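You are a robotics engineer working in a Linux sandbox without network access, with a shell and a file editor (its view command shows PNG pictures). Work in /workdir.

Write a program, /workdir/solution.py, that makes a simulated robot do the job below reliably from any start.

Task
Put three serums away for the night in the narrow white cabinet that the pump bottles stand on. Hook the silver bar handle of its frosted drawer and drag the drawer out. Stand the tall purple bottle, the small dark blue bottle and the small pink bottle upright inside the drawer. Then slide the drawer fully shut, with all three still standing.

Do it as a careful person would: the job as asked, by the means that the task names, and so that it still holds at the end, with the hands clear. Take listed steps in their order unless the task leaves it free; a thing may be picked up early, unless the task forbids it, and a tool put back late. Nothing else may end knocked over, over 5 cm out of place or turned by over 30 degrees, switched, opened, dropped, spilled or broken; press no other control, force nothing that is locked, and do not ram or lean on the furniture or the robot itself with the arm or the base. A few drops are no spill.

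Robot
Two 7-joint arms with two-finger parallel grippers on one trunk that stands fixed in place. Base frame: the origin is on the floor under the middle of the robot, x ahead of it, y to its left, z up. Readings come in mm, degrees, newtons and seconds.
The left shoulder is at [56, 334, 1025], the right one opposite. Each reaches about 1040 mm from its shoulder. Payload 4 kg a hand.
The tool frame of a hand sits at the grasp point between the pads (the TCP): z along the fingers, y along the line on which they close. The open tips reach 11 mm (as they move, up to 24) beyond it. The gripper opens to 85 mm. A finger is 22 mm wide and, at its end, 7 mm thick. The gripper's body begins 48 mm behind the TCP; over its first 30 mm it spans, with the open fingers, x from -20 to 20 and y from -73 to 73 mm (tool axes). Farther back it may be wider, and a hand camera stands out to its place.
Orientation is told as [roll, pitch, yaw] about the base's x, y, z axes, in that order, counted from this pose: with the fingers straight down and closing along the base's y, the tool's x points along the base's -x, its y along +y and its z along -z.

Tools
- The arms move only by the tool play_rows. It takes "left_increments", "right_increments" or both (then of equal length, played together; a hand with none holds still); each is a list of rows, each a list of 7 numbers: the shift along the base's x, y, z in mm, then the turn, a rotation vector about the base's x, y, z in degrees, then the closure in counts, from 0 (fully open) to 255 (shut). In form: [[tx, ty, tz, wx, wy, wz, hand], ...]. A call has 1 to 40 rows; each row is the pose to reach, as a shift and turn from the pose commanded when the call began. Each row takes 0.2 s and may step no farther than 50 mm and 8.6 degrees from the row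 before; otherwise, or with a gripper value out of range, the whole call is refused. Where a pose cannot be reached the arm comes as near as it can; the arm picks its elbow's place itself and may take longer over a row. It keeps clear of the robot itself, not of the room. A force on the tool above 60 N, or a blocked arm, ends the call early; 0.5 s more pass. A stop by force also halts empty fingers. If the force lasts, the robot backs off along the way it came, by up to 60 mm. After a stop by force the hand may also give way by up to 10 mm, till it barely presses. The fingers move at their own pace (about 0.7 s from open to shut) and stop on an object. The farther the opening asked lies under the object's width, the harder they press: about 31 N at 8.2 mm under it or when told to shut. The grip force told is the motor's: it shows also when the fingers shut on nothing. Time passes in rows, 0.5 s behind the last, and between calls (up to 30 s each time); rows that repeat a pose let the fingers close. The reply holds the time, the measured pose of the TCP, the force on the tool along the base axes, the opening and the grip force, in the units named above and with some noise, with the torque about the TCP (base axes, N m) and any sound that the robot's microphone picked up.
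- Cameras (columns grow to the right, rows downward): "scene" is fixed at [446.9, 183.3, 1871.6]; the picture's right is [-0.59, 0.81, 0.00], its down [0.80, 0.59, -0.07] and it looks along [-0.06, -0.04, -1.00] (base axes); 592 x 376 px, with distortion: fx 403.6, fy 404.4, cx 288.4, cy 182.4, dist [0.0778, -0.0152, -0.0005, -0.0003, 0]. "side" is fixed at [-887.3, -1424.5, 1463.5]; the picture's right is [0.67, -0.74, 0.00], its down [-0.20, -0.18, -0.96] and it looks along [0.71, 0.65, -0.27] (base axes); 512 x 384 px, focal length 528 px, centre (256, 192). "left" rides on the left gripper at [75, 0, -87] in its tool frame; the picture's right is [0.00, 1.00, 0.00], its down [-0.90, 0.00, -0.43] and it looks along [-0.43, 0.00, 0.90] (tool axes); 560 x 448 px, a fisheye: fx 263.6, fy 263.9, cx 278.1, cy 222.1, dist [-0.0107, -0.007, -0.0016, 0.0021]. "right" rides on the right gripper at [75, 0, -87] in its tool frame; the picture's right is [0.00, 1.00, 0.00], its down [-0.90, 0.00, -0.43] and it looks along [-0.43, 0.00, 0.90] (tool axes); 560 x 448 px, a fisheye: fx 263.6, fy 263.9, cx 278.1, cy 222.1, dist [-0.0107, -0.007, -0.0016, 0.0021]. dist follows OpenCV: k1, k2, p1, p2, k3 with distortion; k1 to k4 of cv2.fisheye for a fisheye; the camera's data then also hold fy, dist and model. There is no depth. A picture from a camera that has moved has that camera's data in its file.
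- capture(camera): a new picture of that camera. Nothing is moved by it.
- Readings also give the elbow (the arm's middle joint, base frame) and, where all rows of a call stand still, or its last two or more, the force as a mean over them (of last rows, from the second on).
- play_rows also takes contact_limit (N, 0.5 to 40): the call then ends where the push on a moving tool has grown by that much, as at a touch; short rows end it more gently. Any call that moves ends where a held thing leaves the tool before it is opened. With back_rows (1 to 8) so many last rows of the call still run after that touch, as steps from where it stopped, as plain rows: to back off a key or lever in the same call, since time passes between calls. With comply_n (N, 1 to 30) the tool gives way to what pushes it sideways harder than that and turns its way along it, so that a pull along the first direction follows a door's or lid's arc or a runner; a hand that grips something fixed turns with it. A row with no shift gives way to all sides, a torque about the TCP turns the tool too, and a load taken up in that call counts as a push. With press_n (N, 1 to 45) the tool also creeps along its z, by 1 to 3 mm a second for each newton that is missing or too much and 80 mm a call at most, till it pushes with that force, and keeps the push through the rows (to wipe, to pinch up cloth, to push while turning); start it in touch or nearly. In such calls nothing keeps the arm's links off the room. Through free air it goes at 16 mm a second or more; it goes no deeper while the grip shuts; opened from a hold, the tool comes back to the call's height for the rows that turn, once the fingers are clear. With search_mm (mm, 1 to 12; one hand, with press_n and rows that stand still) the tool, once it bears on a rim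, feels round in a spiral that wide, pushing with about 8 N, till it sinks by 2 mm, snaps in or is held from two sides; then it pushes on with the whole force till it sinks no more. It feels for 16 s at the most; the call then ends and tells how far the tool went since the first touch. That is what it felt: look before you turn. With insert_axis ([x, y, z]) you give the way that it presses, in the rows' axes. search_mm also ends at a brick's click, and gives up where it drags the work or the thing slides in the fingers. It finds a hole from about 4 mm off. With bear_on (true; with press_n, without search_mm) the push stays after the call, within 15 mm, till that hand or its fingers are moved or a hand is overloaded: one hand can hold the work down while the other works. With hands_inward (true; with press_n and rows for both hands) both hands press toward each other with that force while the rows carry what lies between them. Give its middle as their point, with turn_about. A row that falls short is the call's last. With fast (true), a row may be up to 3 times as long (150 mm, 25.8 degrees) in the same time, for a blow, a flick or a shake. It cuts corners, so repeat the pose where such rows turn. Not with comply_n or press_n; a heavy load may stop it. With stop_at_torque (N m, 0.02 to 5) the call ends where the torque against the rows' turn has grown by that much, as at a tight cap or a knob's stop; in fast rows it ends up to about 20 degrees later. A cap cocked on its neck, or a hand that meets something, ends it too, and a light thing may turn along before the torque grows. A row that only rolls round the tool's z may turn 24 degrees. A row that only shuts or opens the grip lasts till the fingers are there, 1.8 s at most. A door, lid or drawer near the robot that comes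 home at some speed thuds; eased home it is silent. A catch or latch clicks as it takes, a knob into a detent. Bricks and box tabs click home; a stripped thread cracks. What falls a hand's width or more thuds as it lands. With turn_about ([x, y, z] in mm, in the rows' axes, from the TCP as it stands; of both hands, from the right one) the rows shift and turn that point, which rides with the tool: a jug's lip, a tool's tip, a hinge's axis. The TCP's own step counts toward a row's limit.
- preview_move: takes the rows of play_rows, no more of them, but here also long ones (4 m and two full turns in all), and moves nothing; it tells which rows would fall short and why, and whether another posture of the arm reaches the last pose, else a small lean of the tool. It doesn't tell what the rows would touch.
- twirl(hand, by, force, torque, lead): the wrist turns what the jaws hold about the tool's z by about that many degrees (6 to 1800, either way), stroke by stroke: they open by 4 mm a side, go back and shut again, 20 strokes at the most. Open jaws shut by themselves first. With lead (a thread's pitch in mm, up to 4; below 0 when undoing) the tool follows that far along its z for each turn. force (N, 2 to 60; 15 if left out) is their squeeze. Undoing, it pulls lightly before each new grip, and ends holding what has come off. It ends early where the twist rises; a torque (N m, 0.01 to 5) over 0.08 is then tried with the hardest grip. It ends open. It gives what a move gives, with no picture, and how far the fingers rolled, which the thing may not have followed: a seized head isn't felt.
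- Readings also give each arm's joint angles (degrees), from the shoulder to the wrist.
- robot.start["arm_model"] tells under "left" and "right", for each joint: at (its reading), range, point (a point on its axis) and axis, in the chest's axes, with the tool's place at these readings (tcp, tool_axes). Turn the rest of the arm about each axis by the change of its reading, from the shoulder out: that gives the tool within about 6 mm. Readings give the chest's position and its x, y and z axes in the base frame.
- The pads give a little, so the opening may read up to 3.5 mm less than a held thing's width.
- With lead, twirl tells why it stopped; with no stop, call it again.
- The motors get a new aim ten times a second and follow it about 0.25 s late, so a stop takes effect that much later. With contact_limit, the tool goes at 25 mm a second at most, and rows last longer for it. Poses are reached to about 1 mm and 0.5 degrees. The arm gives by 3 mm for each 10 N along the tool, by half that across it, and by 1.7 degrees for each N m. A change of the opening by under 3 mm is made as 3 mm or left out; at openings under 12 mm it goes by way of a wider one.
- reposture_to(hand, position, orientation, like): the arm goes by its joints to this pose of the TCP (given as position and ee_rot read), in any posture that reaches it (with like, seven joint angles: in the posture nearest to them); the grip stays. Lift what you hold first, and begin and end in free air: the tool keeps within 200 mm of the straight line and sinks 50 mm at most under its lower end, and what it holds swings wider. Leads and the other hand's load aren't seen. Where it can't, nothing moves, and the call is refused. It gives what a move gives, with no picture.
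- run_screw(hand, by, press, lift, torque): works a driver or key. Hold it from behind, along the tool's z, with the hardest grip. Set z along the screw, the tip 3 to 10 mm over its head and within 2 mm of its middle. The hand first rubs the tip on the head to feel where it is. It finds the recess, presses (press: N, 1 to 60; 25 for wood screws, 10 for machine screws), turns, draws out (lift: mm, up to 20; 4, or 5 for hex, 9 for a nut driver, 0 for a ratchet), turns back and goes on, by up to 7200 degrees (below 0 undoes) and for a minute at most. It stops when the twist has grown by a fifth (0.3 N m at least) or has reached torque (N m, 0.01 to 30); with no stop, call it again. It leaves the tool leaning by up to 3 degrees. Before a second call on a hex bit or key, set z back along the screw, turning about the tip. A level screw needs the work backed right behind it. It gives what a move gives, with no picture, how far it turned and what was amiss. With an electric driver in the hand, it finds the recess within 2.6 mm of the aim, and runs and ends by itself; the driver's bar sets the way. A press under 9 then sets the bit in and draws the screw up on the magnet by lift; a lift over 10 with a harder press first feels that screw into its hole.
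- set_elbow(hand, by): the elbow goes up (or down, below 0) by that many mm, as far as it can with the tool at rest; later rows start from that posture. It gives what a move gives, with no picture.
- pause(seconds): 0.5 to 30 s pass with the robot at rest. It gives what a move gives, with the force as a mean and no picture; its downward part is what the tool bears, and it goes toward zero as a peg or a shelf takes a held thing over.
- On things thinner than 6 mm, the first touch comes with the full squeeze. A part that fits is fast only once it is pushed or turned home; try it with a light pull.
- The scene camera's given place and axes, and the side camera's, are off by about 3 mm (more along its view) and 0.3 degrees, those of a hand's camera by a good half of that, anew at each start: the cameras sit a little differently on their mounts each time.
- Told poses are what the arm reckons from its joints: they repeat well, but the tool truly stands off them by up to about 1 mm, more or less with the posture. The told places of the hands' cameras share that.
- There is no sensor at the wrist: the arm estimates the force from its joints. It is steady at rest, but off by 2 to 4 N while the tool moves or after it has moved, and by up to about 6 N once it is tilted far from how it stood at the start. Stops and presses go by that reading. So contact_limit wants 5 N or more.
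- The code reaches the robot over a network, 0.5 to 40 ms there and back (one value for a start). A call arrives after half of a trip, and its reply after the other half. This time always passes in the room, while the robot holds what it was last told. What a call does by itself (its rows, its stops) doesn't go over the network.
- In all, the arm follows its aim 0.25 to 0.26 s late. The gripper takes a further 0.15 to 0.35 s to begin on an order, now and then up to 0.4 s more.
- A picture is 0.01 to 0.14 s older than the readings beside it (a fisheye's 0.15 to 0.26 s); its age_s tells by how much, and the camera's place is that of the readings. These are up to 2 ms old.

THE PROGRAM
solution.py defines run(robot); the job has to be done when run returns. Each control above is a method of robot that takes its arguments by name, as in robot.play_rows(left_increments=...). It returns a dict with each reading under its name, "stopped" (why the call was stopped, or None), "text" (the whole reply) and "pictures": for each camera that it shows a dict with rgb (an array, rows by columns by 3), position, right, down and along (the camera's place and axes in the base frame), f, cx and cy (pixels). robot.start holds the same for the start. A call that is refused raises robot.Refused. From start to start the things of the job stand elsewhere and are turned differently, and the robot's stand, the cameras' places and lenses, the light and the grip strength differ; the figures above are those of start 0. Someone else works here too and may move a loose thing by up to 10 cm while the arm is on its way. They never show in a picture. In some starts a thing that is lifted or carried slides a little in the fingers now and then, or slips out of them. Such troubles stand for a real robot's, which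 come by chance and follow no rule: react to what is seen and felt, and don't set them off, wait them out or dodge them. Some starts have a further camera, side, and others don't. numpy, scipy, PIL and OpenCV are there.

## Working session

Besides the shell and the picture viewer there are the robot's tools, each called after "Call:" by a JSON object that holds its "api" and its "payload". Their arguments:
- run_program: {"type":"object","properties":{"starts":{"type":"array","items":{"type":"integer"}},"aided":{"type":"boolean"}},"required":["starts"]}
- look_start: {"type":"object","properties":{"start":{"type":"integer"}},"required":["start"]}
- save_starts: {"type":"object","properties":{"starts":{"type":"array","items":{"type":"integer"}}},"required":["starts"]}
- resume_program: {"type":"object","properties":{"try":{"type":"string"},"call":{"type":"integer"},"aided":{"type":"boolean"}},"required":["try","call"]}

Start 0 reads:
clock: 0.0
left_position: [312.2, 570.3, 1100.8]
left_ee_rot: [0.0, 0.0, -0.1]
left_ft_force: [0.0, 0.0, 0.0]
left_wrist_torque: [0.0, 0.0, 0.0]
left_gripper_width: 85.3
left_grasp_force: 0.0
left_joint angles: [-42.2, 4.9, 1.8, 91.3, -0.2, 83.9, -135.9]
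left_elbow: [83.1, 358.0, 1443.9]
right_position: [332.0, -177.9, 1188.5]
right_ee_rot: [0.0, -0.1, 0.0]
right_ft_force: [0.0, 0.0, 0.0]
right_wrist_torque: [0.0, 0.0, 0.0]
right_gripper_width: 85.3
right_grasp_force: 0.1
right_joint angles: [29.1, 0.2, 0.1, 80.2, 0.0, 99.5, 151.0]
right_elbow: [64.0, -334.0, 1446.0]
chest position: [0.2, 0.1, 1024.7]
chest axes: [[1.0, 0.0002, 0.0], [-0.0002, 1.0, 0.0], [0.0, 0.0, 1.0]]
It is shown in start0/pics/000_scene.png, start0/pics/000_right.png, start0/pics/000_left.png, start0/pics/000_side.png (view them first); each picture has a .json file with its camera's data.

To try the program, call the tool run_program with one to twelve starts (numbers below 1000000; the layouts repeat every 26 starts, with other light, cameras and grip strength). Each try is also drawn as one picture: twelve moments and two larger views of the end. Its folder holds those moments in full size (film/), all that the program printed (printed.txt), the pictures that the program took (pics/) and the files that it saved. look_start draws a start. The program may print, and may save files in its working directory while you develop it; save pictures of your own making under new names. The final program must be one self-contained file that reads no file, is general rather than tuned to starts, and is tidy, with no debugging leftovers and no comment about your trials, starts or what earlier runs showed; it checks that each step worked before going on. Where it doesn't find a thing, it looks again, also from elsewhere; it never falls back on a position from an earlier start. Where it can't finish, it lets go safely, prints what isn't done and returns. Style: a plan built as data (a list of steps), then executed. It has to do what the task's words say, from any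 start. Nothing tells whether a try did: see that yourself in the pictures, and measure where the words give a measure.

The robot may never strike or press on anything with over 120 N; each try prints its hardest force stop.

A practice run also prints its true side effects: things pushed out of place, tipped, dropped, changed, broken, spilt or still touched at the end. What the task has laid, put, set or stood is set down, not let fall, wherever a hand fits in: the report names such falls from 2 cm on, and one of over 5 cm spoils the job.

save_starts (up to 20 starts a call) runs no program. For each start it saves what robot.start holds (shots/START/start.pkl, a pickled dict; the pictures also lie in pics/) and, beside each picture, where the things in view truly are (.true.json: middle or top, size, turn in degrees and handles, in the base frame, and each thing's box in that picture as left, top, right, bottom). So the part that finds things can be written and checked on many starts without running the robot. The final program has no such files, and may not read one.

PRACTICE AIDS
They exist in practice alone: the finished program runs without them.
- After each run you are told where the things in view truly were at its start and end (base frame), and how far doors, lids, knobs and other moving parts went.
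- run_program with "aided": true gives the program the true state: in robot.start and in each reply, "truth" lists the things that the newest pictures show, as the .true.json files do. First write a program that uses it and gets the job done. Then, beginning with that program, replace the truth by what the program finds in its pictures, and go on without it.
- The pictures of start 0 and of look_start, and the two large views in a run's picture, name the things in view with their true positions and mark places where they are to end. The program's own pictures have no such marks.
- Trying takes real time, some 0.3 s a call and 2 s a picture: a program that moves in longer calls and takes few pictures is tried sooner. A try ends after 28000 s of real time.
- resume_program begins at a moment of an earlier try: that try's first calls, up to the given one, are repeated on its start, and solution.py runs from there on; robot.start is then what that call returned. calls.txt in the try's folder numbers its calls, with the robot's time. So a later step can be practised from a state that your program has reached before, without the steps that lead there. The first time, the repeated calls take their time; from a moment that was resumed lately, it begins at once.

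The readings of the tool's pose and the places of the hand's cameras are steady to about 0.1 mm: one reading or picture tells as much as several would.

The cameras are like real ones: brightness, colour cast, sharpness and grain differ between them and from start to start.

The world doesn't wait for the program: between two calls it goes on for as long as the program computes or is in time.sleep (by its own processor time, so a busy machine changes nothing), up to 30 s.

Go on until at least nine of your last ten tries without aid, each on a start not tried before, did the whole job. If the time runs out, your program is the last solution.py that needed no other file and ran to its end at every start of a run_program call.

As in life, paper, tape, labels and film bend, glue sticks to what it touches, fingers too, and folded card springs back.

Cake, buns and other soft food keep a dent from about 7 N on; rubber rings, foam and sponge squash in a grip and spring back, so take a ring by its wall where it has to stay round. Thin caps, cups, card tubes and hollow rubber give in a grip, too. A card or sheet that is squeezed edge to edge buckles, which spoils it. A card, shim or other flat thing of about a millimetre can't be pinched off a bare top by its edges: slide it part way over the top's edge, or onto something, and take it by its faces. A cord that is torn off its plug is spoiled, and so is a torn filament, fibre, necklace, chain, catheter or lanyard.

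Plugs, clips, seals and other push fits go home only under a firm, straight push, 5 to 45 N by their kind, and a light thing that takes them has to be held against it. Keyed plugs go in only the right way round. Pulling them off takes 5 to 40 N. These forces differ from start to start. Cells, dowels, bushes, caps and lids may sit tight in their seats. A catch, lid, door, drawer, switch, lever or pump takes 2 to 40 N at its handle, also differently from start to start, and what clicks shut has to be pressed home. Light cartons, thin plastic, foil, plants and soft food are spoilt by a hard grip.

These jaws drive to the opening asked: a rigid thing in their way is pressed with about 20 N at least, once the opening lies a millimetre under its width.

```bash
cd /workdir; ls -laR . | head -60; cat start0/pics/*.json; nproc; python3 -c "import cv2,scipy,numpy;print(cv2.__version__,scipy.__version__,numpy.__version__)"; pip list 2>/dev/null
```

```text
.:
total 16
drwxr-xr-x  4 agent agent 4096 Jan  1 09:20 .
drwxr-xr-x 22 root  root  4096 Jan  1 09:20 ..
drwxr-xr-x  2 agent agent 4096 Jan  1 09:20 pics
drwxr-xr-x  3 agent agent 4096 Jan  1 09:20 start0

./pics:
total 8
drwxr-xr-x 2 agent agent 4096 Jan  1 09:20 .
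drwxr-xr-x 4 agent agent 4096 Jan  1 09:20 ..

./start0:
total 12
drwxr-xr-x 3 agent agent 4096 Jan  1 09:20 .
drwxr-xr-x 4 agent agent 4096 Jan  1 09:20 ..
drwxr-xr-x 2 agent agent 4096 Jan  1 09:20 pics

./start0/pics:
total 1344
drwxr-xr-x 2 agent agent   4096 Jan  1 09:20 .
drwxr-xr-x 3 agent agent   4096 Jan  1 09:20 ..
-rw-r--r-- 1 agent agent    272 Jan  1  1970 000_left.json
-rw-r--r-- 1 agent agent 384065 Jan  1  1970 000_left.png
-rw-r--r-- 1 agent agent    271 Jan  1  1970 000_right.json
-rw-r--r-- 1 agent agent 309122 Jan  1  1970 000_right.png
-rw-r--r-- 1 agent agent    275 Jan  1  1970 000_scene.json
-rw-r--r-- 1 agent agent 348514 Jan  1  1970 000_scene.png
-rw-r--r-- 1 agent agent    197 Jan  1  1970 000_side.json
-rw-r--r-- 1 agent agent 300738 Jan  1  1970 000_side.png
{"position": [235.9, 569.1, 1187.7], "right": [0.0013, 1.0, -0.0007], "down": [0.9026, -0.0008, 0.4305], "along": [0.4305, -0.0011, -0.9026], "f": 263.6, "cx": 278.1, "cy": 222.1, "fy": 263.9, "dist": [-0.0107, -0.007, -0.0016, 0.0021], "model": "fisheye", "age_s": 0.212}{"position": [257.5, -177.8, 1275.5], "right": [-0.0003, 1.0, -0.0005], "down": [0.902, 0.0005, 0.4317], "along": [0.4317, -0.0004, -0.902], "f": 263.6, "cx": 278.1, "cy": 222.1, "fy": 263.9, "dist": [-0.0107, -0.007, -0.0016, 0.0021], "model": "fisheye", "age_s": 0.183}{"position": [446.9, 183.3, 1871.6], "right": [-0.5907, 0.8069, 0.0], "down": [0.8047, 0.589, -0.0742], "along": [-0.0598, -0.0438, -0.9972], "f": 403.6, "cx": 288.4, "cy": 182.4, "fy": 404.4, "dist": [0.0778, -0.0152, -0.0005, -0.0003, 0], "model": "radial", "age_s": 0.073}{"position": [-887.3, -1424.5, 1463.5], "right": [0.6715, -0.741, 0.0], "down": [-0.2018, -0.1829, -0.9622], "along": [0.713, 0.6461, -0.2724], "f": 527.5, "cx": 256.0, "cy": 192.0, "age_s":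 0.079}2
4.12.0 1.16.1 2.3.5
```

View /workdir/start0/pics/000_scene.png

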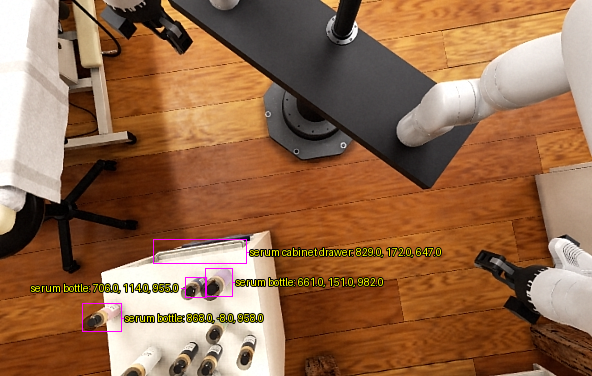

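View /workdir/start0/pics/000_right.png

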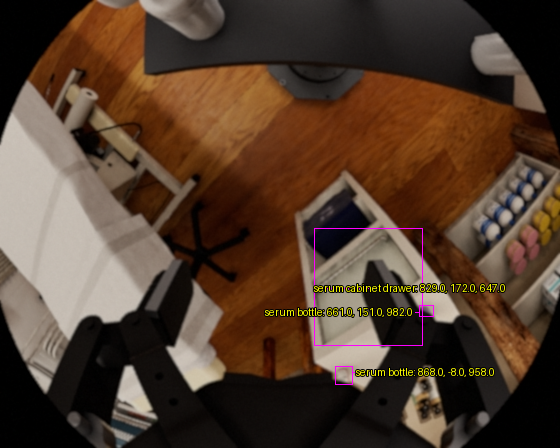

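View /workdir/start0/pics/000_left.png

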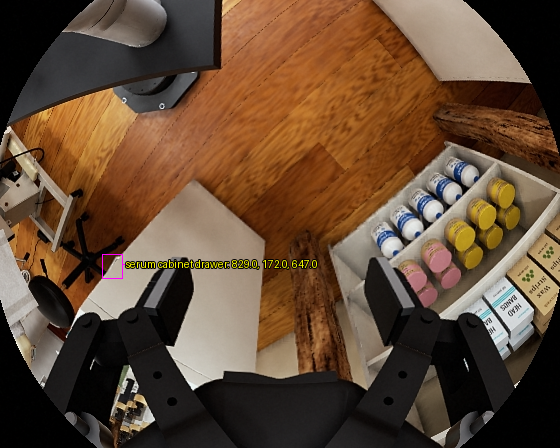

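View /workdir/start0/pics/000_side.png

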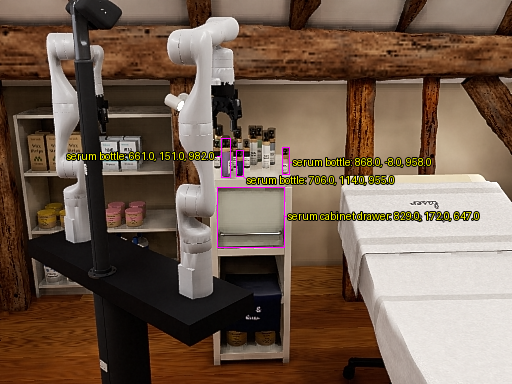

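Call:
{"api": "save_starts", "payload": {"starts": [0,1,2,3,4,5,6,7,8,9,10,11,12]}}

```text
shots/0: start.pkl, pics/000_scene.true.json, pics/000_right.true.json, pics/000_left.true.json, pics/000_side.true.json
shots/1: start.pkl, pics/000_scene.true.json, pics/000_right.true.json, pics/000_left.true.json, pics/000_side.true.json
shots/2: start.pkl, pics/000_scene.true.json, pics/000_right.true.json, pics/000_left.true.json, pics/000_side.true.json
shots/3: start.pkl, pics/000_scene.true.json, pics/000_right.true.json, pics/000_left.true.json, pics/000_side.true.json
shots/4: start.pkl, pics/000_scene.true.json, pics/000_right.true.json, pics/000_left.true.json, pics/000_side.true.json
shots/5: start.pkl, pics/000_scene.true.json, pics/000_right.true.json, pics/000_left.true.json, pics/000_side.true.json
shots/6: start.pkl, pics/000_scene.true.json, pics/000_right.true.json, pics/000_left.true.json, pics/000_side.true.json
shots/7: start.pkl, pics/000_scene.true.json, pics/000_right.true.json, pics/000_left.true.json, pics/000_side.true.json
shots/8: start.pkl, pics/000_scene.true.json, pics/000_right.true.json, pics/000_left.true.json, pics/000_side.true.json
shots/9: start.pkl, pics/000_scene.true.json, pics/000_right.true.json, pics/000_left.true.json, pics/000_side.true.json
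shots/10: start.pkl, pics/000_scene.true.json, pics/000_right.true.json, pics/000_left.true.json, pics/000_side.true.json
shots/11: start.pkl, pics/000_scene.true.json, pics/000_right.true.json, pics/000_left.true.json, pics/000_side.true.json
shots/12: start.pkl, pics/000_scene.true.json, pics/000_right.true.json, pics/000_left.true.json, pics/000_side.true.json
```

```bash
cd /workdir; ls -R shots/0; for f in shots/0/pics/*.true.json; do echo $f; cat $f; echo; done; python3 -c "
import pickle
s=pickle.load(open('shots/0/start.pkl','rb'))
for k,v in s.items():
    if k=='pictures':
        for c,p in v.items(): print(c,{a:(b if a!='rgb' else b.shape) for a,b in p.items()})
    else: print(k,repr(v))
"
```

```text
shots/0:
pics
start.pkl

shots/0/pics:
000_left.json
000_left.png
000_left.true.json
000_right.json
000_right.png
000_right.true.json
000_scene.json
000_scene.png
000_scene.true.json
000_side.json
000_side.png
000_side.true.json
shots/0/pics/000_left.true.json
{"time_s": 0.0, "things": [{"name": "serum cabinet drawer", "centre": [829.0, 172.0, 647.0], "handles": [[689.0, 32.0, 655.0]], "moves": "slides", "axis": [-0.71, -0.71, 0.0], "now": 0.0, "shut_open": [0.0, 330.0], "box": [102, 254, 122, 278]}, {"name": "serum bottle", "centre": [661.0, 151.0, 982.0], "size": [37.0, 37.0, 164.0], "yaw": 42.0, "tilt": 0, "foot_top_z": [900.0, 1064.0]}, {"name": "serum bottle", "centre": [706.0, 114.0, 955.0], "size": [30.0, 30.0, 109.0], "yaw": -135.0, "tilt": 0, "foot_top_z": [900.0, 1009.0]}, {"name": "serum bottle", "centre": [868.0, -8.0, 958.0], "size": [30.0, 30.0, 116.0], "yaw": -64.0, "tilt": 0, "foot_top_z": [900.0, 1016.0]}]}
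shots/0/pics/000_right.true.json
{"time_s": 0.0, "things": [{"name": "serum cabinet drawer", "centre": [829.0, 172.0, 647.0], "handles": [[689.0, 32.0, 655.0]], "moves": "slides", "axis": [-0.71, -0.71, 0.0], "now": 0.0, "shut_open": [0.0, 330.0], "box": [314, 228, 422, 345]}, {"name": "serum bottle", "centre": [661.0, 151.0, 982.0], "size": [37.0, 37.0, 164.0], "yaw": 42.0, "tilt": 0, "foot_top_z": [900.0, 1064.0], "box": [419, 305, 433, 316]}, {"name": "serum bottle", "centre": [706.0, 114.0, 955.0], "size": [30.0, 30.0, 109.0], "yaw": -135.0, "tilt": 0, "foot_top_z": [900.0, 1009.0]}, {"name": "serum bottle", "centre": [868.0, -8.0, 958.0], "size": [30.0, 30.0, 116.0], "yaw": -64.0, "tilt": 0, "foot_top_z": [900.0, 1016.0], "box": [335, 366, 352, 384]}]}
shots/0/pics/000_scene.true.json
{"time_s": 0.0, "things": [{"name": "serum cabinet drawer", "centre": [829.0, 172.0, 647.0], "handles": [[689.0, 32.0, 655.0]], "moves": "slides", "axis": [-0.71, -0.71, 0.0], "now": 0.0, "shut_open": [0.0, 330.0], "box": [153, 239, 246, 263]}, {"name": "serum bottle", "centre": [661.0, 151.0, 982.0], "size": [37.0, 37.0, 164.0], "yaw": 42.0, "tilt": 0, "foot_top_z": [900.0, 1064.0], "box": [205, 268, 232, 296]}, {"name": "serum bottle", "centre": [706.0, 114.0, 955.0], "size": [30.0, 30.0, 109.0], "yaw": -135.0, "tilt": 0, "foot_top_z": [900.0, 1009.0], "box": [185, 277, 206, 297]}, {"name": "serum bottle", "centre": [868.0, -8.0, 958.0], "size": [30.0, 30.0, 116.0], "yaw": -64.0, "tilt": 0, "foot_top_z": [900.0, 1016.0], "box": [82, 303, 121, 331]}]}
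shots/0/pics/000_side.true.json
{"time_s": 0.0, "things": [{"name": "serum cabinet drawer", "centre": [829.0, 172.0, 647.0], "handles": [[689.0, 32.0, 655.0]], "moves": "slides", "axis": [-0.71, -0.71, 0.0], "now": 0.0, "shut_open": [0.0, 330.0], "box": [217, 187, 284, 247]}, {"name": "serum bottle", "centre": [661.0, 151.0, 982.0], "size": [37.0, 37.0, 164.0], "yaw": 42.0, "tilt": 0, "foot_top_z": [900.0, 1064.0], "box": [221, 138, 230, 177]}, {"name": "serum bottle", "centre": [706.0, 114.0, 955.0], "size": [30.0, 30.0, 109.0], "yaw": -135.0, "tilt": 0, "foot_top_z": [900.0, 1009.0], "box": [236, 150, 243, 176]}, {"name": "serum bottle", "centre": [868.0, -8.0, 958.0], "size": [30.0, 30.0, 116.0], "yaw": -64.0, "tilt": 0, "foot_top_z": [900.0, 1016.0], "box": [282, 147, 289, 174]}]}
stopped None
text 'clock: 0.0\nleft_position: [312.2, 570.3, 1100.8]\nleft_ee_rot: [0.0, 0.0, -0.1]\nleft_ft_force: [0.0, 0.0, 0.0]\nleft_wrist_torque: [0.0, 0.0, 0.0]\nleft_gripper_width: 85.3\nleft_grasp_force: 0.0\nleft_joint angles: [-42.2, 4.9, 1.8, 91.3, -0.2, 83.9, -135.9]\nleft_elbow: [83.1, 358.0, 1443.9]\nright_position: [332.0, -177.9, 1188.5]\nright_ee_rot: [0.0, -0.1, 0.0]\nright_ft_force: [0.0, 0.0, 0.0]\nright_wrist_torque: [0.0, 0.0, 0.0]\nright_gripper_width: 85.3\nright_grasp_force: 0.1\nright_joint angles: [29.1, 0.2, 0.1, 80.2, 0.0, 99.5, 151.0]\nright_elbow: [64.0, -334.0, 1446.0]\nchest position: [0.2, 0.1, 1024.7]\nchest axes: [[1.0, 0.0002, 0.0], [-0.0002, 1.0, 0.0], [0.0, 0.0, 1.0]]'
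clock 0.0
left_position [312.2, 570.3, 1100.8]
left_ee_rot [0.0, 0.0, -0.1]
left_ft_force [0.0, 0.0, 0.0]
left_wrist_torque [0.0, 0.0, 0.0]
left_gripper_width 85.3
left_grasp_force 0.0
left_joint angles [-42.2, 4.9, 1.8, 91.3, -0.2, 83.9, -135.9]
left_elbow [83.1, 358.0, 1443.9]
right_position [332.0, -177.9, 1188.5]
right_ee_rot [0.0, -0.1, 0.0]
right_ft_force [0.0, 0.0, 0.0]
right_wrist_torque [0.0, 0.0, 0.0]
right_gripper_width 85.3
right_grasp_force 0.1
right_joint angles [29.1, 0.2, 0.1, 80.2, 0.0, 99.5, 151.0]
right_elbow [64.0, -334.0, 1446.0]
chest position [0.2, 0.1, 1024.7]
chest axes [[1.0, 0.0002, 0.0], [-0.0002, 1.0, 0.0], [0.0, 0.0, 1.0]]
scene {'position': array([ 446.9,  183.3, 1871.6]), 'right': array([-0.5907,  0.8069,  0.    ]), 'down': array([ 0.8047,  0.589 , -0.0742]), 'along': array([-0.0598, -0.0438, -0.9972]), 'f': 403.6, 'cx': 288.4, 'cy': 182.4, 'fy': 404.4, 'dist': array([ 0.0778, -0.0152, -0.0005, -0.0003,  0.    ]), 'model': 'radial', 'age_s': 0.073, 'rgb': (376, 592, 3)}
right {'position': array([ 257.5, -177.8, 1275.5]), 'right': array([-3.e-04,  1.e+00, -5.e-04]), 'down': array([9.020e-01, 5.000e-04, 4.317e-01]), 'along': array([ 4.317e-01, -4.000e-04, -9.020e-01]), 'f': 263.6, 'cx': 278.1, 'cy': 222.1, 'fy': 263.9, 'dist': array([-0.0107, -0.007 , -0.0016,  0.0021]), 'model': 'fisheye', 'age_s': 0.183, 'rgb': (448, 560, 3)}
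left {'position': array([ 235.9,  569.1, 1187.7]), 'right': array([ 1.3e-03,  1.0e+00, -7.0e-04]), 'down': array([ 9.026e-01, -8.000e-04,  4.305e-01]), 'along': array([ 0.4305, -0.0011, -0.9026]), 'f': 263.6, 'cx': 278.1, 'cy': 222.1, 'fy': 263.9, 'dist': array([-0.0107, -0.007 , -0.0016,  0.0021]), 'model': 'fisheye', 'age_s': 0.212, 'rgb': (448, 560, 3)}
side {'position': array([ -887.3, -1424.5,  1463.5]), 'right': array([ 0.6715, -0.741 ,  0.    ]), 'down': array([-0.2018, -0.1829, -0.9622]), 'along': array([ 0.713 ,  0.6461, -0.2724]), 'f': 527.5, 'cx': 256.0, 'cy': 192.0, 'age_s': 0.079, 'rgb': (384, 512, 3)}
arm_model {'left': {'at': [-42.21, 4.86, 1.78, 91.3, -0.17, 83.86, -135.91], 'range': [[-175.0, 175.0], [-126.0, 126.0], [-175.0, 175.0], [2.0, 145.0], [-175.0, 175.0], [-117.0, 117.0], [-175.0, 175.0]], 'point': [[60.0, 330.0, -128.4], [56.4, 334.0, 0.0], [65.3, 350.7, 209.6], [82.9, 358.1, 419.2], [236.4, 497.4, 396.9], [312.3, 570.5, 385.5], [312.4, 570.3, 218.1]], 'axis': [[0.0, 0.0, -1.0], [-0.6719, 0.7407, 0.0], [0.0628, 0.0569, 0.9964], [-0.6945, 0.7195, 0.0026], [0.7152, 0.6907, -0.1072], [-0.6947, 0.7193, -0.0003], [0.0, -0.0004, -1.0]], 'slides': [False, False, False, False, False, False, False], 'tcp': [312.4, 570.2, 76.0], 'tool_axes': [[-1.0, 0.0015, 0.0], [0.0015, 1.0, -0.0004], [0.0, -0.0004, -1.0]]}, 'right': {'at': [29.1, 0.19, 0.08, 80.21, 0.04, 99.53, 151.0], 'range': [[-175.0, 175.0], [-126.0, 126.0], [-175.0, 175.0], [2.0, 145.0], [-175.0, 175.0], [-117.0, 117.0], [-175.0, 175.0]], 'point': [[60.0, -330.0, -128.4], [62.6, -334.7, 0.0], [66.3, -339.9, 210.4], [63.9, -334.0, 420.8], [240.5, -228.7, 455.5], [331.7, -177.9, 473.2], [331.9, -177.8, 305.7]], 'axis': [[0.0, 0.0, 1.0], [-0.4863, 0.8738, 0.0], [-0.0029, -0.0016, -1.0], [-0.4851, 0.8744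, 0.0], [-0.8622, -0.4783, -0.1667], [-0.485, 0.8745, -0.0006], [-0.0013, 0.0, 1.0]], 'slides': [False, False, False, False, False, False, False], 'tcp': [332.0, -177.8, 163.7], 'tool_axes': [[-1.0, -0.0002, -0.0013], [-0.0002, 1.0, 0.0], [0.0013, 0.0, -1.0]]}}
```

Call:
{"api": "save_starts", "payload": {"starts": [13,14,15,16,17,18,19,20,21,22,23,24,25]}}

```text
shots/13: start.pkl, pics/000_scene.true.json, pics/000_right.true.json, pics/000_left.true.json, pics/000_side.true.json
shots/14: start.pkl, pics/000_scene.true.json, pics/000_right.true.json, pics/000_left.true.json, pics/000_side.true.json
shots/15: start.pkl, pics/000_scene.true.json, pics/000_right.true.json, pics/000_left.true.json, pics/000_side.true.json
shots/16: start.pkl, pics/000_scene.true.json, pics/000_right.true.json, pics/000_left.true.json, pics/000_side.true.json
shots/17: start.pkl, pics/000_scene.true.json, pics/000_right.true.json, pics/000_left.true.json, pics/000_side.true.json
shots/18: start.pkl, pics/000_scene.true.json, pics/000_right.true.json, pics/000_left.true.json, pics/000_side.true.json
shots/19: start.pkl, pics/000_scene.true.json, pics/000_right.true.json, pics/000_left.true.json, pics/000_side.true.json
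shots/20: start.pkl, pics/000_scene.true.json, pics/000_right.true.json, pics/000_left.true.json, pics/000_side.true.json
shots/21: start.pkl, pics/000_scene.true.json, pics/000_right.true.json, pics/000_left.true.json, pics/000_side.true.json
shots/22: start.pkl, pics/000_scene.true.json, pics/000_right.true.json, pics/000_left.true.json, pics/000_side.true.json
shots/23: start.pkl, pics/000_scene.true.json, pics/000_right.true.json, pics/000_left.true.json, pics/000_side.true.json
shots/24: start.pkl, pics/000_scene.true.json, pics/000_right.true.json, pics/000_left.true.json, pics/000_side.true.json
shots/25: start.pkl, pics/000_scene.true.json, pics/000_right.true.json, pics/000_left.true.json, pics/000_side.true.json
```

```bash
cd /workdir; cat > summ.py <<'E'
import pickle,json,glob,numpy as np,sys,os
for i in sorted(int(d) for d in os.listdir('shots')):
    s=pickle.load(open(f'shots/{i}/start.pkl','rb'))
    th=json.load(open(f'shots/{i}/pics/000_scene.true.json'))['things']
    print(i,list(s['pictures']),'L',s['left_position'],s['left_ee_rot'],'R',s['right_position'],s['right_ee_rot'],s['chest position'],'scene',s['pictures']['scene']['position'],s['pictures']['scene']['f'],s['pictures']['scene']['rgb'].shape,s['pictures']['left']['rgb'].shape,s['pictures']['left']['f'])
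    for t in th:
        if 'handles' in t: print('    ',t['centre'],t['handles'],t['axis'],t['now'],t['shut_open'],'box' in t)
        else: print('    ',t['name'],t['centre'],t['size'],t['yaw'],t['foot_top_z'],'box' in t)
E
python3 summ.py
```

```text
0 ['scene', 'right', 'left', 'side'] L [312.2, 570.3, 1100.8] [0.0, 0.0, -0.1] R [332.0, -177.9, 1188.5] [0.0, -0.1, 0.0] [0.2, 0.1, 1024.7] scene [ 446.9  183.3 1871.6] 403.6 (376, 592, 3) (448, 560, 3) 263.6
     [829.0, 172.0, 647.0] [[689.0, 32.0, 655.0]] [-0.71, -0.71, 0.0] 0.0 [0.0, 330.0] True
     serum bottle [661.0, 151.0, 982.0] [37.0, 37.0, 164.0] 42.0 [900.0, 1064.0] True
     serum bottle [706.0, 114.0, 955.0] [30.0, 30.0, 109.0] -135.0 [900.0, 1009.0] True
     serum bottle [868.0, -8.0, 958.0] [30.0, 30.0, 116.0] -64.0 [900.0, 1016.0] True
1 ['scene', 'right', 'left', 'side'] L [351.0, 135.7, 1205.3] [-0.1, -0.1, -0.1] R [340.4, -159.8, 1207.2] [0.0, 0.0, 0.1] [-0.2, 0.1, 1024.9] scene [ 457.7  179.5 1861.5] 507.3 (376, 592, 3) (448, 560, 3) 263.6
     [829.0, 172.0, 647.0] [[689.0, 32.0, 655.0]] [-0.71, -0.71, 0.0] 0.0 [0.0, 330.0] True
     serum bottle [672.0, 165.0, 982.0] [37.0, 37.0, 164.0] 176.0 [900.0, 1064.0] True
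     serum bottle [793.0, 129.0, 955.0] [30.0, 30.0, 109.0] -135.0 [900.0, 1009.0] True
     serum bottle [789.0, 69.0, 958.0] [30.0, 30.0, 116.0] 48.0 [900.0, 1016.0] True
     serum bottle cap [672.0, 165.0, 1051.0] [37.0, 37.0, 48.0] 176.0 [1027.0, 1075.0] True
2 ['scene', 'right', 'left', 'side'] L [352.1, 133.3, 1190.7] [0.0, 0.0, 0.1] R [414.8, -198.0, 1150.9] [0.0, -0.1, 0.1] [-0.0, 0.0, 1024.8] scene [ 790.1   39.1 1856. ] 375.3 (376, 592, 3) (448, 560, 3) 263.6
     [935.0, 137.0, 647.0] [[795.0, -3.0, 655.0]] [-0.71, -0.71, 0.0] 0.0 [0.0, 330.0] True
     serum bottle [757.0, 166.0, 982.0] [37.0, 37.0, 164.0] -163.0 [900.0, 1064.0] True
     serum bottle [803.0, 88.0, 955.0] [30.0, 30.0, 109.0] -135.0 [900.0, 1009.0] True
     serum bottle [950.0, -32.0, 958.0] [30.0, 30.0, 116.0] -81.0 [900.0, 1016.0] True
     serum bottle cap [757.0, 166.0, 1051.0] [37.0, 37.0, 48.0] -163.0 [1027.0, 1075.0] True
3 ['scene', 'right', 'left', 'side'] L [420.5, 185.2, 1142.1] [0.0, 0.0, 0.0] R [355.2, -123.8, 1170.1] [0.0, 0.0, 0.0] [-0.2, 0.0, 1024.8] scene [ 853.8 -179.3 1788.5] 443.8 (376, 592, 3) (448, 560, 3) 263.6
     [900.0, 172.0, 647.0] [[760.0, 32.0, 655.0]] [-0.71, -0.71, 0.0] 0.0 [0.0, 330.0] True
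     serum bottle [876.0, -18.0, 982.0] [37.0, 37.0, 164.0] -150.0 [900.0, 1064.0] True
     serum bottle [866.0, 131.0, 955.0] [30.0, 30.0, 109.0] -135.0 [900.0, 1009.0] True
     serum bottle [752.0, 163.0, 958.0] [30.0, 30.0, 116.0] 79.0 [900.0, 1016.0] True
4 ['scene', 'right', 'left', 'side'] L [427.2, 172.0, 1145.6] [0.0, -0.1, 0.1] R [348.2, -142.5, 1166.0] [0.0, 0.0, 0.0] [0.3, 0.1, 1024.7] scene [ 768.9   20.4 1837.6] 401.2 (376, 592, 3) (448, 560, 3) 263.6
     [900.0, 172.0, 647.0] [[760.0, 32.0, 655.0]] [-0.71, -0.71, 0.0] 0.0 [0.0, 330.0] True
     serum bottle [738.0, 205.0, 982.0] [37.0, 37.0, 164.0] 66.0 [900.0, 1064.0] True
     serum bottle [836.0, 100.0, 955.0] [30.0, 30.0, 109.0] -135.0 [900.0, 1009.0] True
     serum bottle [868.0, 41.0, 958.0] [30.0, 30.0, 116.0] 128.0 [900.0, 1016.0] True
     serum bottle cap [738.0, 205.0, 1051.0] [37.0, 37.0, 48.0] 66.0 [1027.0, 1075.0] True
     serum bottle cap [836.0, 100.0, 1000.0] [30.0, 30.0, 32.0] -135.0 [984.0, 1016.0] True
5 ['scene', 'right', 'left', 'side'] L [405.3, 217.1, 1154.7] [0.0, 0.0, 0.0] R [425.3, -174.3, 1127.5] [0.0, 0.1, 0.1] [-0.1, 0.2, 1024.8] scene [ 771.1  -77.7 1805.3] 488.2 (376, 592, 3) (448, 560, 3) 263.6
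     [829.0, 172.0, 647.0] [[689.0, 32.0, 655.0]] [-0.71, -0.71, 0.0] 0.0 [0.0, 330.0] True
     serum bottle [807.0, 60.0, 982.0] [37.0, 37.0, 164.0] -175.0 [900.0, 1064.0] True
     serum bottle [718.0, 54.0, 955.0] [30.0, 30.0, 109.0] -135.0 [900.0, 1009.0] True
     serum bottle [701.0, 197.0, 958.0] [30.0, 30.0, 116.0] -39.0 [900.0, 1016.0] True
     serum bottle cap [754.0, 228.0, 1016.0] [30.0, 30.0, 37.0] -53.0 [997.0, 1034.0] True
     serum bottle cap [718.0, 54.0, 1000.0] [30.0, 30.0, 32.0] -135.0 [984.0, 1016.0] True
     serum bottle [754.0, 228.0, 963.0] [30.0, 30.0, 126.0] -53.0 [900.0, 1026.0] True
     serum bottle [757.0, 148.0, 959.0] [30.0, 30.0, 118.0] -55.0 [900.0, 1018.0] True
     serum bottle cap [807.0, 60.0, 1051.0] [37.0, 37.0, 48.0] -175.0 [1027.0, 1075.0] True
6 ['scene', 'right', 'left', 'side'] L [424.4, 175.8, 1101.2] [0.0, 0.0, 0.0] R [427.7, -167.9, 1143.0] [0.0, 0.0, 0.0] [-0.1, 0.0, 1024.9] scene [ 763.3 -132.6 1794.6] 454.2 (376, 592, 3) (448, 560, 3) 263.6
     [900.0, 172.0, 647.0] [[760.0, 32.0, 655.0]] [-0.71, -0.71, 0.0] 0.0 [0.0, 330.0] True
     serum bottle [846.0, 3.0, 982.0] [37.0, 37.0, 164.0] -114.0 [900.0, 1064.0] True
     serum bottle [864.0, 129.0, 955.0] [30.0, 30.0, 109.0] -135.0 [900.0, 1009.0] True
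     serum bottle [938.0, 2.0, 958.0] [30.0, 30.0, 116.0] 106.0 [900.0, 1016.0] True
7 ['scene', 'right', 'left', 'side'] L [337.4, 166.6, 1221.8] [0.0, 0.0, 0.0] R [434.1, -151.4, 1100.6] [0.1, 0.1, 0.1] [-0.0, -0.1, 1024.7] scene [ 543.8   -8.2 1876.5] 507.3 (376, 592, 3) (448, 560, 3) 263.6
     [865.0, 207.0, 647.0] [[725.0, 67.0, 655.0]] [-0.71, -0.71, 0.0] 0.0 [0.0, 330.0] True
     serum bottle [652.0, 212.0, 982.0] [37.0, 37.0, 164.0] -71.0 [900.0, 1064.0] True
     serum bottle [729.0, 162.0, 955.0] [30.0, 30.0, 109.0] -135.0 [900.0, 1009.0] True
     serum bottle [815.0, 131.0, 958.0] [30.0, 30.0, 116.0] 55.0 [900.0, 1016.0] True
     serum bottle cap [652.0, 212.0, 1051.0] [37.0, 37.0, 48.0] -71.0 [1027.0, 1075.0] True
     serum bottle cap [729.0, 162.0, 1000.0] [30.0, 30.0, 32.0] -135.0 [984.0, 1016.0] True
8 ['scene', 'right', 'left', 'side'] L [413.0, 201.8, 1100.9] [0.0, 0.0, 0.0] R [426.9, -170.0, 1100.5] [-0.1, 0.0, 0.0] [-0.0, 0.1, 1024.8] scene [ 803.    38.2 1784.3] 465.2 (376, 592, 3) (448, 560, 3) 263.6
     [900.0, 172.0, 647.0] [[760.0, 32.0, 655.0]] [-0.71, -0.71, 0.0] 0.0 [0.0, 330.0] True
     serum bottle [866.0, 57.0, 982.0] [37.0, 37.0, 164.0] -38.0 [900.0, 1064.0] True
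     serum bottle [860.0, 125.0, 955.0] [30.0, 30.0, 109.0] -135.0 [900.0, 1009.0] True
     serum bottle [786.0, 217.0, 958.0] [30.0, 30.0, 116.0] -15.0 [900.0, 1016.0] True
9 ['scene', 'right', 'left', 'side'] L [427.1, 170.5, 1130.0] [0.0, 0.0, 0.0] R [423.7, -180.0, 1148.7] [0.1, -0.2, 0.0] [-0.1, -0.2, 1024.8] scene [ 532.8    8.4 1812.3] 443.7 (376, 592, 3) (448, 560, 3) 263.6
     [900.0, 172.0, 647.0] [[760.0, 32.0, 655.0]] [-0.71, -0.71, 0.0] 0.0 [0.0, 330.0] True
     serum bottle [817.0, 174.0, 982.0] [37.0, 37.0, 164.0] 109.0 [900.0, 1064.0] True
     serum bottle [853.0, 118.0, 955.0] [30.0, 30.0, 109.0] -135.0 [900.0, 1009.0] True
     serum bottle [863.0, -16.0, 958.0] [30.0, 30.0, 116.0] -125.0 [900.0, 1016.0] True
     serum bottle cap [817.0, 174.0, 1051.0] [37.0, 37.0, 48.0] 109.0 [1027.0, 1075.0] True
     serum bottle cap [853.0, 118.0, 1000.0] [30.0, 30.0, 32.0] -135.0 [984.0, 1016.0] True
10 ['scene', 'right', 'left', 'side'] L [344.8, 151.0, 1181.2] [0.0, 0.0, 0.0] R [362.8, -100.5, 1139.3] [0.0, 0.0, 0.0] [0.2, 0.0, 1024.9] scene [ 605.2 -226.3 1790.2] 507.3 (376, 592, 3) (448, 560, 3) 263.6
     [900.0, 172.0, 647.0] [[760.0, 32.0, 655.0]] [-0.71, -0.71, 0.0] 0.0 [0.0, 330.0] True
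     serum bottle [724.0, 205.0, 982.0] [37.0, 37.0, 164.0] 88.0 [900.0, 1064.0] True
     serum bottle [777.0, 114.0, 955.0] [30.0, 30.0, 109.0] -135.0 [900.0, 1009.0] True
     serum bottle [901.0, 106.0, 958.0] [30.0, 30.0, 116.0] 173.0 [900.0, 1016.0] True
     serum bottle cap [724.0, 205.0, 1051.0] [37.0, 37.0, 48.0] 88.0 [1027.0, 1075.0] True
11 ['scene', 'right', 'left', 'side'] L [409.6, 209.1, 1159.0] [0.0, -0.1, 0.0] R [443.5, -122.1, 1123.6] [0.0, -0.1, 0.1] [-0.0, 0.1, 1024.9] scene [ 776.3  138.1 1839.6] 444.3 (376, 592, 3) (448, 560, 3) 263.6
     [935.0, 207.0, 647.0] [[795.0, 67.0, 655.0]] [-0.71, -0.71, 0.0] 0.0 [0.0, 330.0] True
     serum bottle [768.0, 238.0, 982.0] [37.0, 37.0, 164.0] 114.0 [900.0, 1064.0] True
     serum bottle [818.0, 83.0, 955.0] [30.0, 30.0, 109.0] -135.0 [900.0, 1009.0] True
     serum bottle [877.0, 118.0, 958.0] [30.0, 30.0, 116.0] 144.0 [900.0, 1016.0] True
     serum bottle cap [768.0, 238.0, 1051.0] [37.0, 37.0, 48.0] 114.0 [1027.0, 1075.0] True
     serum bottle cap [818.0, 83.0, 1000.0] [30.0, 30.0, 32.0] -135.0 [984.0, 1016.0] True
12 ['scene', 'right', 'left', 'side'] L [418.1, 191.6, 1126.1] [-0.1, -0.1, 0.0] R [442.6, -125.7, 1100.8] [0.0, 0.0, -0.1] [-0.0, -0.0, 1024.8] scene [ 823.5 -108.1 1770.9] 507.3 (376, 592, 3) (448, 560, 3) 263.6
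     [900.0, 243.0, 647.0] [[760.0, 103.0, 655.0]] [-0.71, -0.71, 0.0] 0.0 [0.0, 330.0] True
     serum bottle [737.0, 239.0, 982.0] [37.0, 37.0, 164.0] 84.0 [900.0, 1064.0] True
     serum bottle [787.0, 122.0, 955.0] [30.0, 30.0, 109.0] -135.0 [900.0, 1009.0] True
     serum bottle [873.0, 148.0, 958.0] [30.0, 30.0, 116.0] 133.0 [900.0, 1016.0] True
     serum bottle cap [737.0, 239.0, 1051.0] [37.0, 37.0, 48.0] 84.0 [1027.0, 1075.0] True
     serum bottle cap [787.0, 122.0, 1000.0] [30.0, 30.0, 32.0] -135.0 [984.0, 1016.0] True
     serum bottle cap [822.0, 296.0, 1016.0] [30.0, 30.0, 37.0] -53.0 [997.0, 1034.0] True
     serum bottle [826.0, 217.0, 959.0] [30.0, 30.0, 118.0] -55.0 [900.0, 1018.0] True
13 ['scene', 'right', 'left', 'side'] L [336.9, 542.9, 1100.8] [0.1, 0.0, -0.1] R [419.1, -190.4, 1162.5] [0.1, -0.1, -0.2] [-0.1, 0.1, 1024.7] scene [ 336.3  339.4 1813.5] 507.3 (376, 592, 3) (448, 560, 3) 263.6
     [900.0, 101.0, 647.0] [[760.0, -39.0, 655.0]] [-0.71, -0.71, 0.0] 0.0 [0.0, 330.0] True
     serum bottle [892.0, -90.0, 982.0] [37.0, 37.0, 164.0] -17.0 [900.0, 1064.0] True
     serum bottle [860.0, 54.0, 955.0] [30.0, 30.0, 109.0] -135.0 [900.0, 1009.0] True
     serum bottle [738.0, 33.0, 958.0] [30.0, 30.0, 116.0] -170.0 [900.0, 1016.0] True
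14 ['scene', 'right', 'left', 'side'] L [340.0, 161.5, 1184.5] [0.0, 0.0, 0.0] R [330.1, -180.0, 1224.5] [0.0, 0.0, 0.1] [0.0, -0.2, 1025.0] scene [ 654.7  -52.3 1893.5] 507.3 (376, 592, 3) (448, 560, 3) 263.6
     [900.0, 172.0, 647.0] [[760.0, 32.0, 655.0]] [-0.71, -0.71, 0.0] 0.0 [0.0, 330.0] True
     serum bottle [880.0, 84.0, 982.0] [37.0, 37.0, 164.0] 86.0 [900.0, 1064.0] True
     serum bottle [790.0, 55.0, 955.0] [30.0, 30.0, 109.0] -135.0 [900.0, 1009.0] True
     serum bottle [882.0, -47.0, 958.0] [30.0, 30.0, 116.0] -91.0 [900.0, 1016.0] True
15 ['scene', 'right', 'left', 'side'] L [352.2, 132.4, 1179.1] [0.1, 0.0, 0.0] R [347.2, -143.5, 1178.0] [0.0, 0.1, 0.0] [-0.1, 0.2, 1024.8] scene [ 756.1  -25.  1843.1] 331.3 (376, 592, 3) (448, 560, 3) 263.6
     [900.0, 101.0, 647.0] [[760.0, -39.0, 655.0]] [-0.71, -0.71, 0.0] 0.0 [0.0, 330.0] True
     serum bottle [682.0, 106.0, 982.0] [37.0, 37.0, 164.0] 128.0 [900.0, 1064.0] True
     serum bottle [863.0, 57.0, 955.0] [30.0, 30.0, 109.0] -135.0 [900.0, 1009.0] True
     serum bottle [963.0, -49.0, 958.0] [30.0, 30.0, 116.0] 27.0 [900.0, 1016.0] True
     serum bottle cap [682.0, 106.0, 1051.0] [37.0, 37.0, 48.0] 128.0 [1027.0, 1075.0] True
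16 ['scene', 'right', 'left', 'side'] L [415.9, 196.1, 1125.0] [0.0, 0.0, 0.0] R [332.8, -175.1, 1182.6] [0.0, 0.1, -0.1] [0.0, -0.1, 1024.9] scene [ 731.2   10.1 1887.9] 298.4 (376, 592, 3) (448, 560, 3) 263.6
     [935.0, 207.0, 647.0] [[795.0, 67.0, 655.0]] [-0.71, -0.71, 0.0] 0.0 [0.0, 330.0] True
     serum bottle [883.0, 70.0, 982.0] [37.0, 37.0, 164.0] 151.0 [900.0, 1064.0] True
     serum bottle [877.0, 141.0, 955.0] [30.0, 30.0, 109.0] -135.0 [900.0, 1009.0] True
     serum bottle [952.0, 26.0, 958.0] [30.0, 30.0, 116.0] 163.0 [900.0, 1016.0] True
17 ['scene', 'right', 'left', 'side'] L [420.4, 185.9, 1158.6] [-0.1, 0.0, 0.0] R [356.5, -120.3, 1154.7] [0.0, 0.0, 0.0] [-0.1, -0.1, 1024.8] scene [ 464.4   23.7 1814.2] 498.9 (376, 592, 3) (448, 560, 3) 263.6
     [865.0, 207.0, 647.0] [[725.0, 67.0, 655.0]] [-0.71, -0.71, 0.0] 0.0 [0.0, 330.0] True
     serum bottle [809.0, 130.0, 982.0] [37.0, 37.0, 164.0] -23.0 [900.0, 1064.0] True
     serum bottle [741.0, 150.0, 955.0] [30.0, 30.0, 109.0] -135.0 [900.0, 1009.0] True
     serum bottle [795.0, 32.0, 958.0] [30.0, 30.0, 116.0] -54.0 [900.0, 1016.0] True
     serum bottle cap [741.0, 150.0, 1000.0] [30.0, 30.0, 32.0] -135.0 [984.0, 1016.0] True
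     serum bottle cap [809.0, 130.0, 1051.0] [37.0, 37.0, 48.0] -23.0 [1027.0, 1075.0] True
     serum bottle cap [777.0, 323.0, 1016.0] [30.0, 30.0, 37.0] -53.0 [997.0, 1034.0] True
     serum bottle [780.0, 244.0, 959.0] [30.0, 30.0, 118.0] -55.0 [900.0, 1018.0] True
     serum bottle [777.0, 323.0, 963.0] [30.0, 30.0, 126.0] -53.0 [900.0, 1026.0] True
18 ['scene', 'right', 'left', 'side'] L [424.9, 173.4, 1100.8] [-0.1, 0.1, 0.0] R [422.2, -181.9, 1101.3] [0.0, 0.0, 0.0] [0.1, 0.2, 1024.9] scene [ 764.9  -14.6 1782.6] 446.9 (376, 592, 3) (448, 560, 3) 263.6
     [900.0, 172.0, 647.0] [[760.0, 32.0, 655.0]] [-0.71, -0.71, 0.0] 0.0 [0.0, 330.0] True
     serum bottle [861.0, 37.0, 982.0] [37.0, 37.0, 164.0] 161.0 [900.0, 1064.0] True
     serum bottle [776.0, 115.0, 955.0] [30.0, 30.0, 109.0] -135.0 [900.0, 1009.0] True
     serum bottle [860.0, 113.0, 958.0] [30.0, 30.0, 116.0] 45.0 [900.0, 1016.0] True
     serum bottle cap [776.0, 115.0, 1000.0] [30.0, 30.0, 32.0] -135.0 [984.0, 1016.0] True
     serum bottle cap [812.0, 288.0, 1016.0] [30.0, 30.0, 37.0] -53.0 [997.0, 1034.0] True
     serum bottle [815.0, 209.0, 959.0] [30.0, 30.0, 118.0] -55.0 [900.0, 1018.0] True
     serum bottle [812.0, 288.0, 963.0] [30.0, 30.0, 126.0] -53.0 [900.0, 1026.0] True
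19 ['scene', 'right', 'left', 'side'] L [339.1, 162.9, 1200.5] [0.0, 0.0, 0.0] R [361.1, -105.7, 1198.0] [0.0, 0.0, 0.0] [0.1, -0.2, 1024.6] scene [ 404.8  -96.  1794.1] 506.4 (376, 592, 3) (448, 560, 3) 263.6
     [935.0, 207.0, 647.0] [[795.0, 67.0, 655.0]] [-0.71, -0.71, 0.0] 0.0 [0.0, 330.0] True
     serum bottle [778.0, 209.0, 982.0] [37.0, 37.0, 164.0] -112.0 [900.0, 1064.0] True
     serum bottle [820.0, 84.0, 955.0] [30.0, 30.0, 109.0] -135.0 [900.0, 1009.0] True
     serum bottle [938.0, 55.0, 958.0] [30.0, 30.0, 116.0] -25.0 [900.0, 1016.0] True
20 ['scene', 'right', 'left', 'side'] L [408.0, 212.0, 1101.1] [0.0, 0.0, 0.0] R [339.4, -162.3, 1180.4] [0.0, 0.0, 0.1] [-0.0, -0.1, 1025.0] scene [ 864.8 -101.  1804.7] 488.5 (376, 592, 3) (448, 560, 3) 263.6
     [829.0, 172.0, 647.0] [[689.0, 32.0, 655.0]] [-0.71, -0.71, 0.0] 0.0 [0.0, 330.0] True
     serum bottle [725.0, 167.0, 982.0] [37.0, 37.0, 164.0] 127.0 [900.0, 1064.0] True
     serum bottle [787.0, 122.0, 955.0] [30.0, 30.0, 109.0] -135.0 [900.0, 1009.0] True
     serum bottle [829.0, 7.0, 958.0] [30.0, 30.0, 116.0] 174.0 [900.0, 1016.0] True
     serum bottle cap [725.0, 167.0, 1051.0] [37.0, 37.0, 48.0] 127.0 [1027.0, 1075.0] True
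     serum bottle cap [787.0, 122.0, 1000.0] [30.0, 30.0, 32.0] -135.0 [984.0, 1016.0] True
     serum bottle cap [822.0, 296.0, 1016.0] [30.0, 30.0, 37.0] -53.0 [997.0, 1034.0] True
     serum bottle [826.0, 217.0, 959.0] [30.0, 30.0, 118.0] -55.0 [900.0, 1018.0] True
     serum bottle [822.0, 296.0, 963.0] [30.0, 30.0, 126.0] -53.0 [900.0, 1026.0] True
21 ['scene', 'right', 'left', 'side'] L [419.2, 187.0, 1101.6] [-0.1, 0.0, -0.1] R [341.4, -158.0, 1182.9] [0.0, 0.0, 0.0] [-0.0, 0.0, 1024.9] scene [ 686.6  -24.5 1854.3] 507.3 (376, 592, 3) (448, 560, 3) 263.6
     [900.0, 172.0, 647.0] [[760.0, 32.0, 655.0]] [-0.71, -0.71, 0.0] 0.0 [0.0, 330.0] True
     serum bottle [771.0, 117.0, 982.0] [37.0, 37.0, 164.0] 115.0 [900.0, 1064.0] True
     serum bottle [784.0, 49.0, 955.0] [30.0, 30.0, 109.0] -135.0 [900.0, 1009.0] True
     serum bottle [743.0, 180.0, 958.0] [30.0, 30.0, 116.0] 15.0 [900.0, 1016.0] True
     serum bottle cap [771.0, 117.0, 1051.0] [37.0, 37.0, 48.0] 115.0 [1027.0, 1075.0] True
     serum bottle cap [784.0, 49.0, 1000.0] [30.0, 30.0, 32.0] -135.0 [984.0, 1016.0] True
     serum bottle cap [819.0, 222.0, 1016.0] [30.0, 30.0, 37.0] -53.0 [997.0, 1034.0] True
     serum bottle [819.0, 222.0, 963.0] [30.0, 30.0, 126.0] -53.0 [900.0, 1026.0] True
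     serum bottle [823.0, 143.0, 959.0] [30.0, 30.0, 118.0] -55.0 [900.0, 1018.0] True
22 ['scene', 'right', 'left', 'side'] L [335.5, 169.8, 1184.0] [-0.2, -0.2, 0.1] R [333.3, -173.3, 1215.9] [0.0, 0.1, 0.0] [-0.1, 0.0, 1024.9] scene [ 798.6  -20.8 1874. ] 439.0 (376, 592, 3) (448, 560, 3) 263.6
     [900.0, 172.0, 647.0] [[760.0, 32.0, 655.0]] [-0.71, -0.71, 0.0] 0.0 [0.0, 330.0] True
     serum bottle [826.0, 27.0, 982.0] [37.0, 37.0, 164.0] 117.0 [900.0, 1064.0] True
     serum bottle [840.0, 105.0, 955.0] [30.0, 30.0, 109.0] -135.0 [900.0, 1009.0] True
     serum bottle [807.0, 192.0, 958.0] [30.0, 30.0, 116.0] -7.0 [900.0, 1016.0] True
23 ['scene', 'right', 'left', 'side'] L [432.4, 156.7, 1148.6] [-0.1, -0.1, 0.0] R [399.1, -228.1, 1127.6] [0.1, -0.1, 0.0] [0.1, 0.1, 1024.7] scene [ 353.4   12.5 1770.4] 430.1 (376, 592, 3) (448, 560, 3) 263.6
     [935.0, 136.0, 647.0] [[795.0, -4.0, 655.0]] [-0.71, -0.71, 0.0] 0.0 [0.0, 330.0] True
     serum bottle [974.0, 37.0, 982.0] [37.0, 37.0, 164.0] -50.0 [900.0, 1064.0] True
     serum bottle [891.0, 85.0, 955.0] [30.0, 30.0, 109.0] -135.0 [900.0, 1009.0] True
     serum bottle [851.0, 110.0, 958.0] [30.0, 30.0, 116.0] 53.0 [900.0, 1016.0] True
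24 ['scene', 'right', 'left', 'side'] L [435.4, 147.6, 1122.4] [0.0, 0.0, 0.1] R [428.8, -166.6, 1121.8] [0.0, 0.0, 0.0] [0.1, -0.1, 1024.7] scene [ 925.9 -216.1 1736.5] 426.0 (376, 592, 3) (448, 560, 3) 263.6
     [935.0, 137.0, 647.0] [[795.0, -3.0, 655.0]] [-0.71, -0.71, 0.0] 0.0 [0.0, 330.0] True
     serum bottle [781.0, 181.0, 982.0] [37.0, 37.0, 164.0] -162.0 [900.0, 1064.0] True
     serum bottle [818.0, 73.0, 955.0] [30.0, 30.0, 109.0] -135.0 [900.0, 1009.0] True
     serum bottle [985.0, 26.0, 958.0] [30.0, 30.0, 116.0] 33.0 [900.0, 1016.0] True
     serum bottle cap [781.0, 181.0, 1051.0] [37.0, 37.0, 48.0] -162.0 [1027.0, 1075.0] True
     serum bottle cap [818.0, 73.0, 1000.0] [30.0, 30.0, 32.0] -135.0 [984.0, 1016.0] True
     serum bottle cap [853.0, 247.0, 1016.0] [30.0, 30.0, 37.0] -53.0 [997.0, 1034.0] True
25 ['scene', 'right', 'left', 'side'] L [397.3, 230.5, 1162.7] [-0.2, 0.1, 0.0] R [435.0, -146.9, 1136.4] [0.0, 0.0, 0.0] [-0.2, -0.1, 1024.8] scene [ 796.9  -35.5 1817.3] 422.0 (376, 592, 3) (448, 560, 3) 263.6
     [865.0, 207.0, 647.0] [[725.0, 67.0, 655.0]] [-0.71, -0.71, 0.0] 0.0 [0.0, 330.0] True
     serum bottle [812.0, 184.0, 982.0] [37.0, 37.0, 164.0] -154.0 [900.0, 1064.0] True
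     serum bottle [750.0, 141.0, 955.0] [30.0, 30.0, 109.0] -135.0 [900.0, 1009.0] True
     serum bottle [861.0, 42.0, 958.0] [30.0, 30.0, 116.0] -6.0 [900.0, 1016.0] True
     serum bottle cap [750.0, 141.0, 1000.0] [30.0, 30.0, 32.0] -135.0 [984.0, 1016.0] True
     serum bottle cap [785.0, 315.0, 1016.0] [30.0, 30.0, 37.0] -53.0 [997.0, 1034.0] True
     serum bottle cap [812.0, 184.0, 1051.0] [37.0, 37.0, 48.0] -154.0 [1027.0, 1075.0] True
     serum bottle [788.0, 236.0, 959.0] [30.0, 30.0, 118.0] -55.0 [900.0, 1018.0] True
     serum bottle [785.0, 315.0, 963.0] [30.0, 30.0, 126.0] -53.0 [900.0, 1026.0] True
```

```bash
cd /workdir; mkdir -p tmp; cat > mont.py <<'E'
import sys,cv2,numpy as np
def mont(files,out,cols=3,scale=1.0,labels=None):
    ims=[cv2.imread(f) if isinstance(f,str) else f for f in files]
    ims=[cv2.resize(i,None,fx=scale,fy=scale,interpolation=cv2.INTER_CUBIC) if scale!=1 else i.copy() for i in ims]
    h=max(i.shape[0] for i in ims);w=max(i.shape[1] for i in ims)
    rows=(len(ims)+cols-1)//cols
    M=np.zeros((rows*h,cols*w,3),np.uint8)
    for k,i in enumerate(ims):
        if labels is not None: cv2.putText(i,str(labels[k]),(5,18),0,0.6,(0,255,0),2)
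        M[k//cols*h:k//cols*h+i.shape[0],k%cols*w:k%cols*w+i.shape[1]]=i
    cv2.imwrite(out,M)
if __name__=='__main__':
    mont(sys.argv[4:],sys.argv[1],int(sys.argv[2]),float(sys.argv[3]),[f.split('/')[-1][:-4] for f in sys.argv[4:]])
E
python3 -c "
from mont import *
mont([f'shots/{i}/pics/000_scene.png' for i in range(0,12)],'tmp/m1.png',3,1,list(range(12)))
mont([f'shots/{i}/pics/000_scene.png' for i in range(12,26)],'tmp/m2.png',3,1,list(range(12,26)))
ims=[cv2.imread(f'shots/{i}/pics/000_side.png') for i in range(12)]
mont(ims,'tmp/m3.png',4,1,list(range(12)))
"
```

```text
(no output)
```

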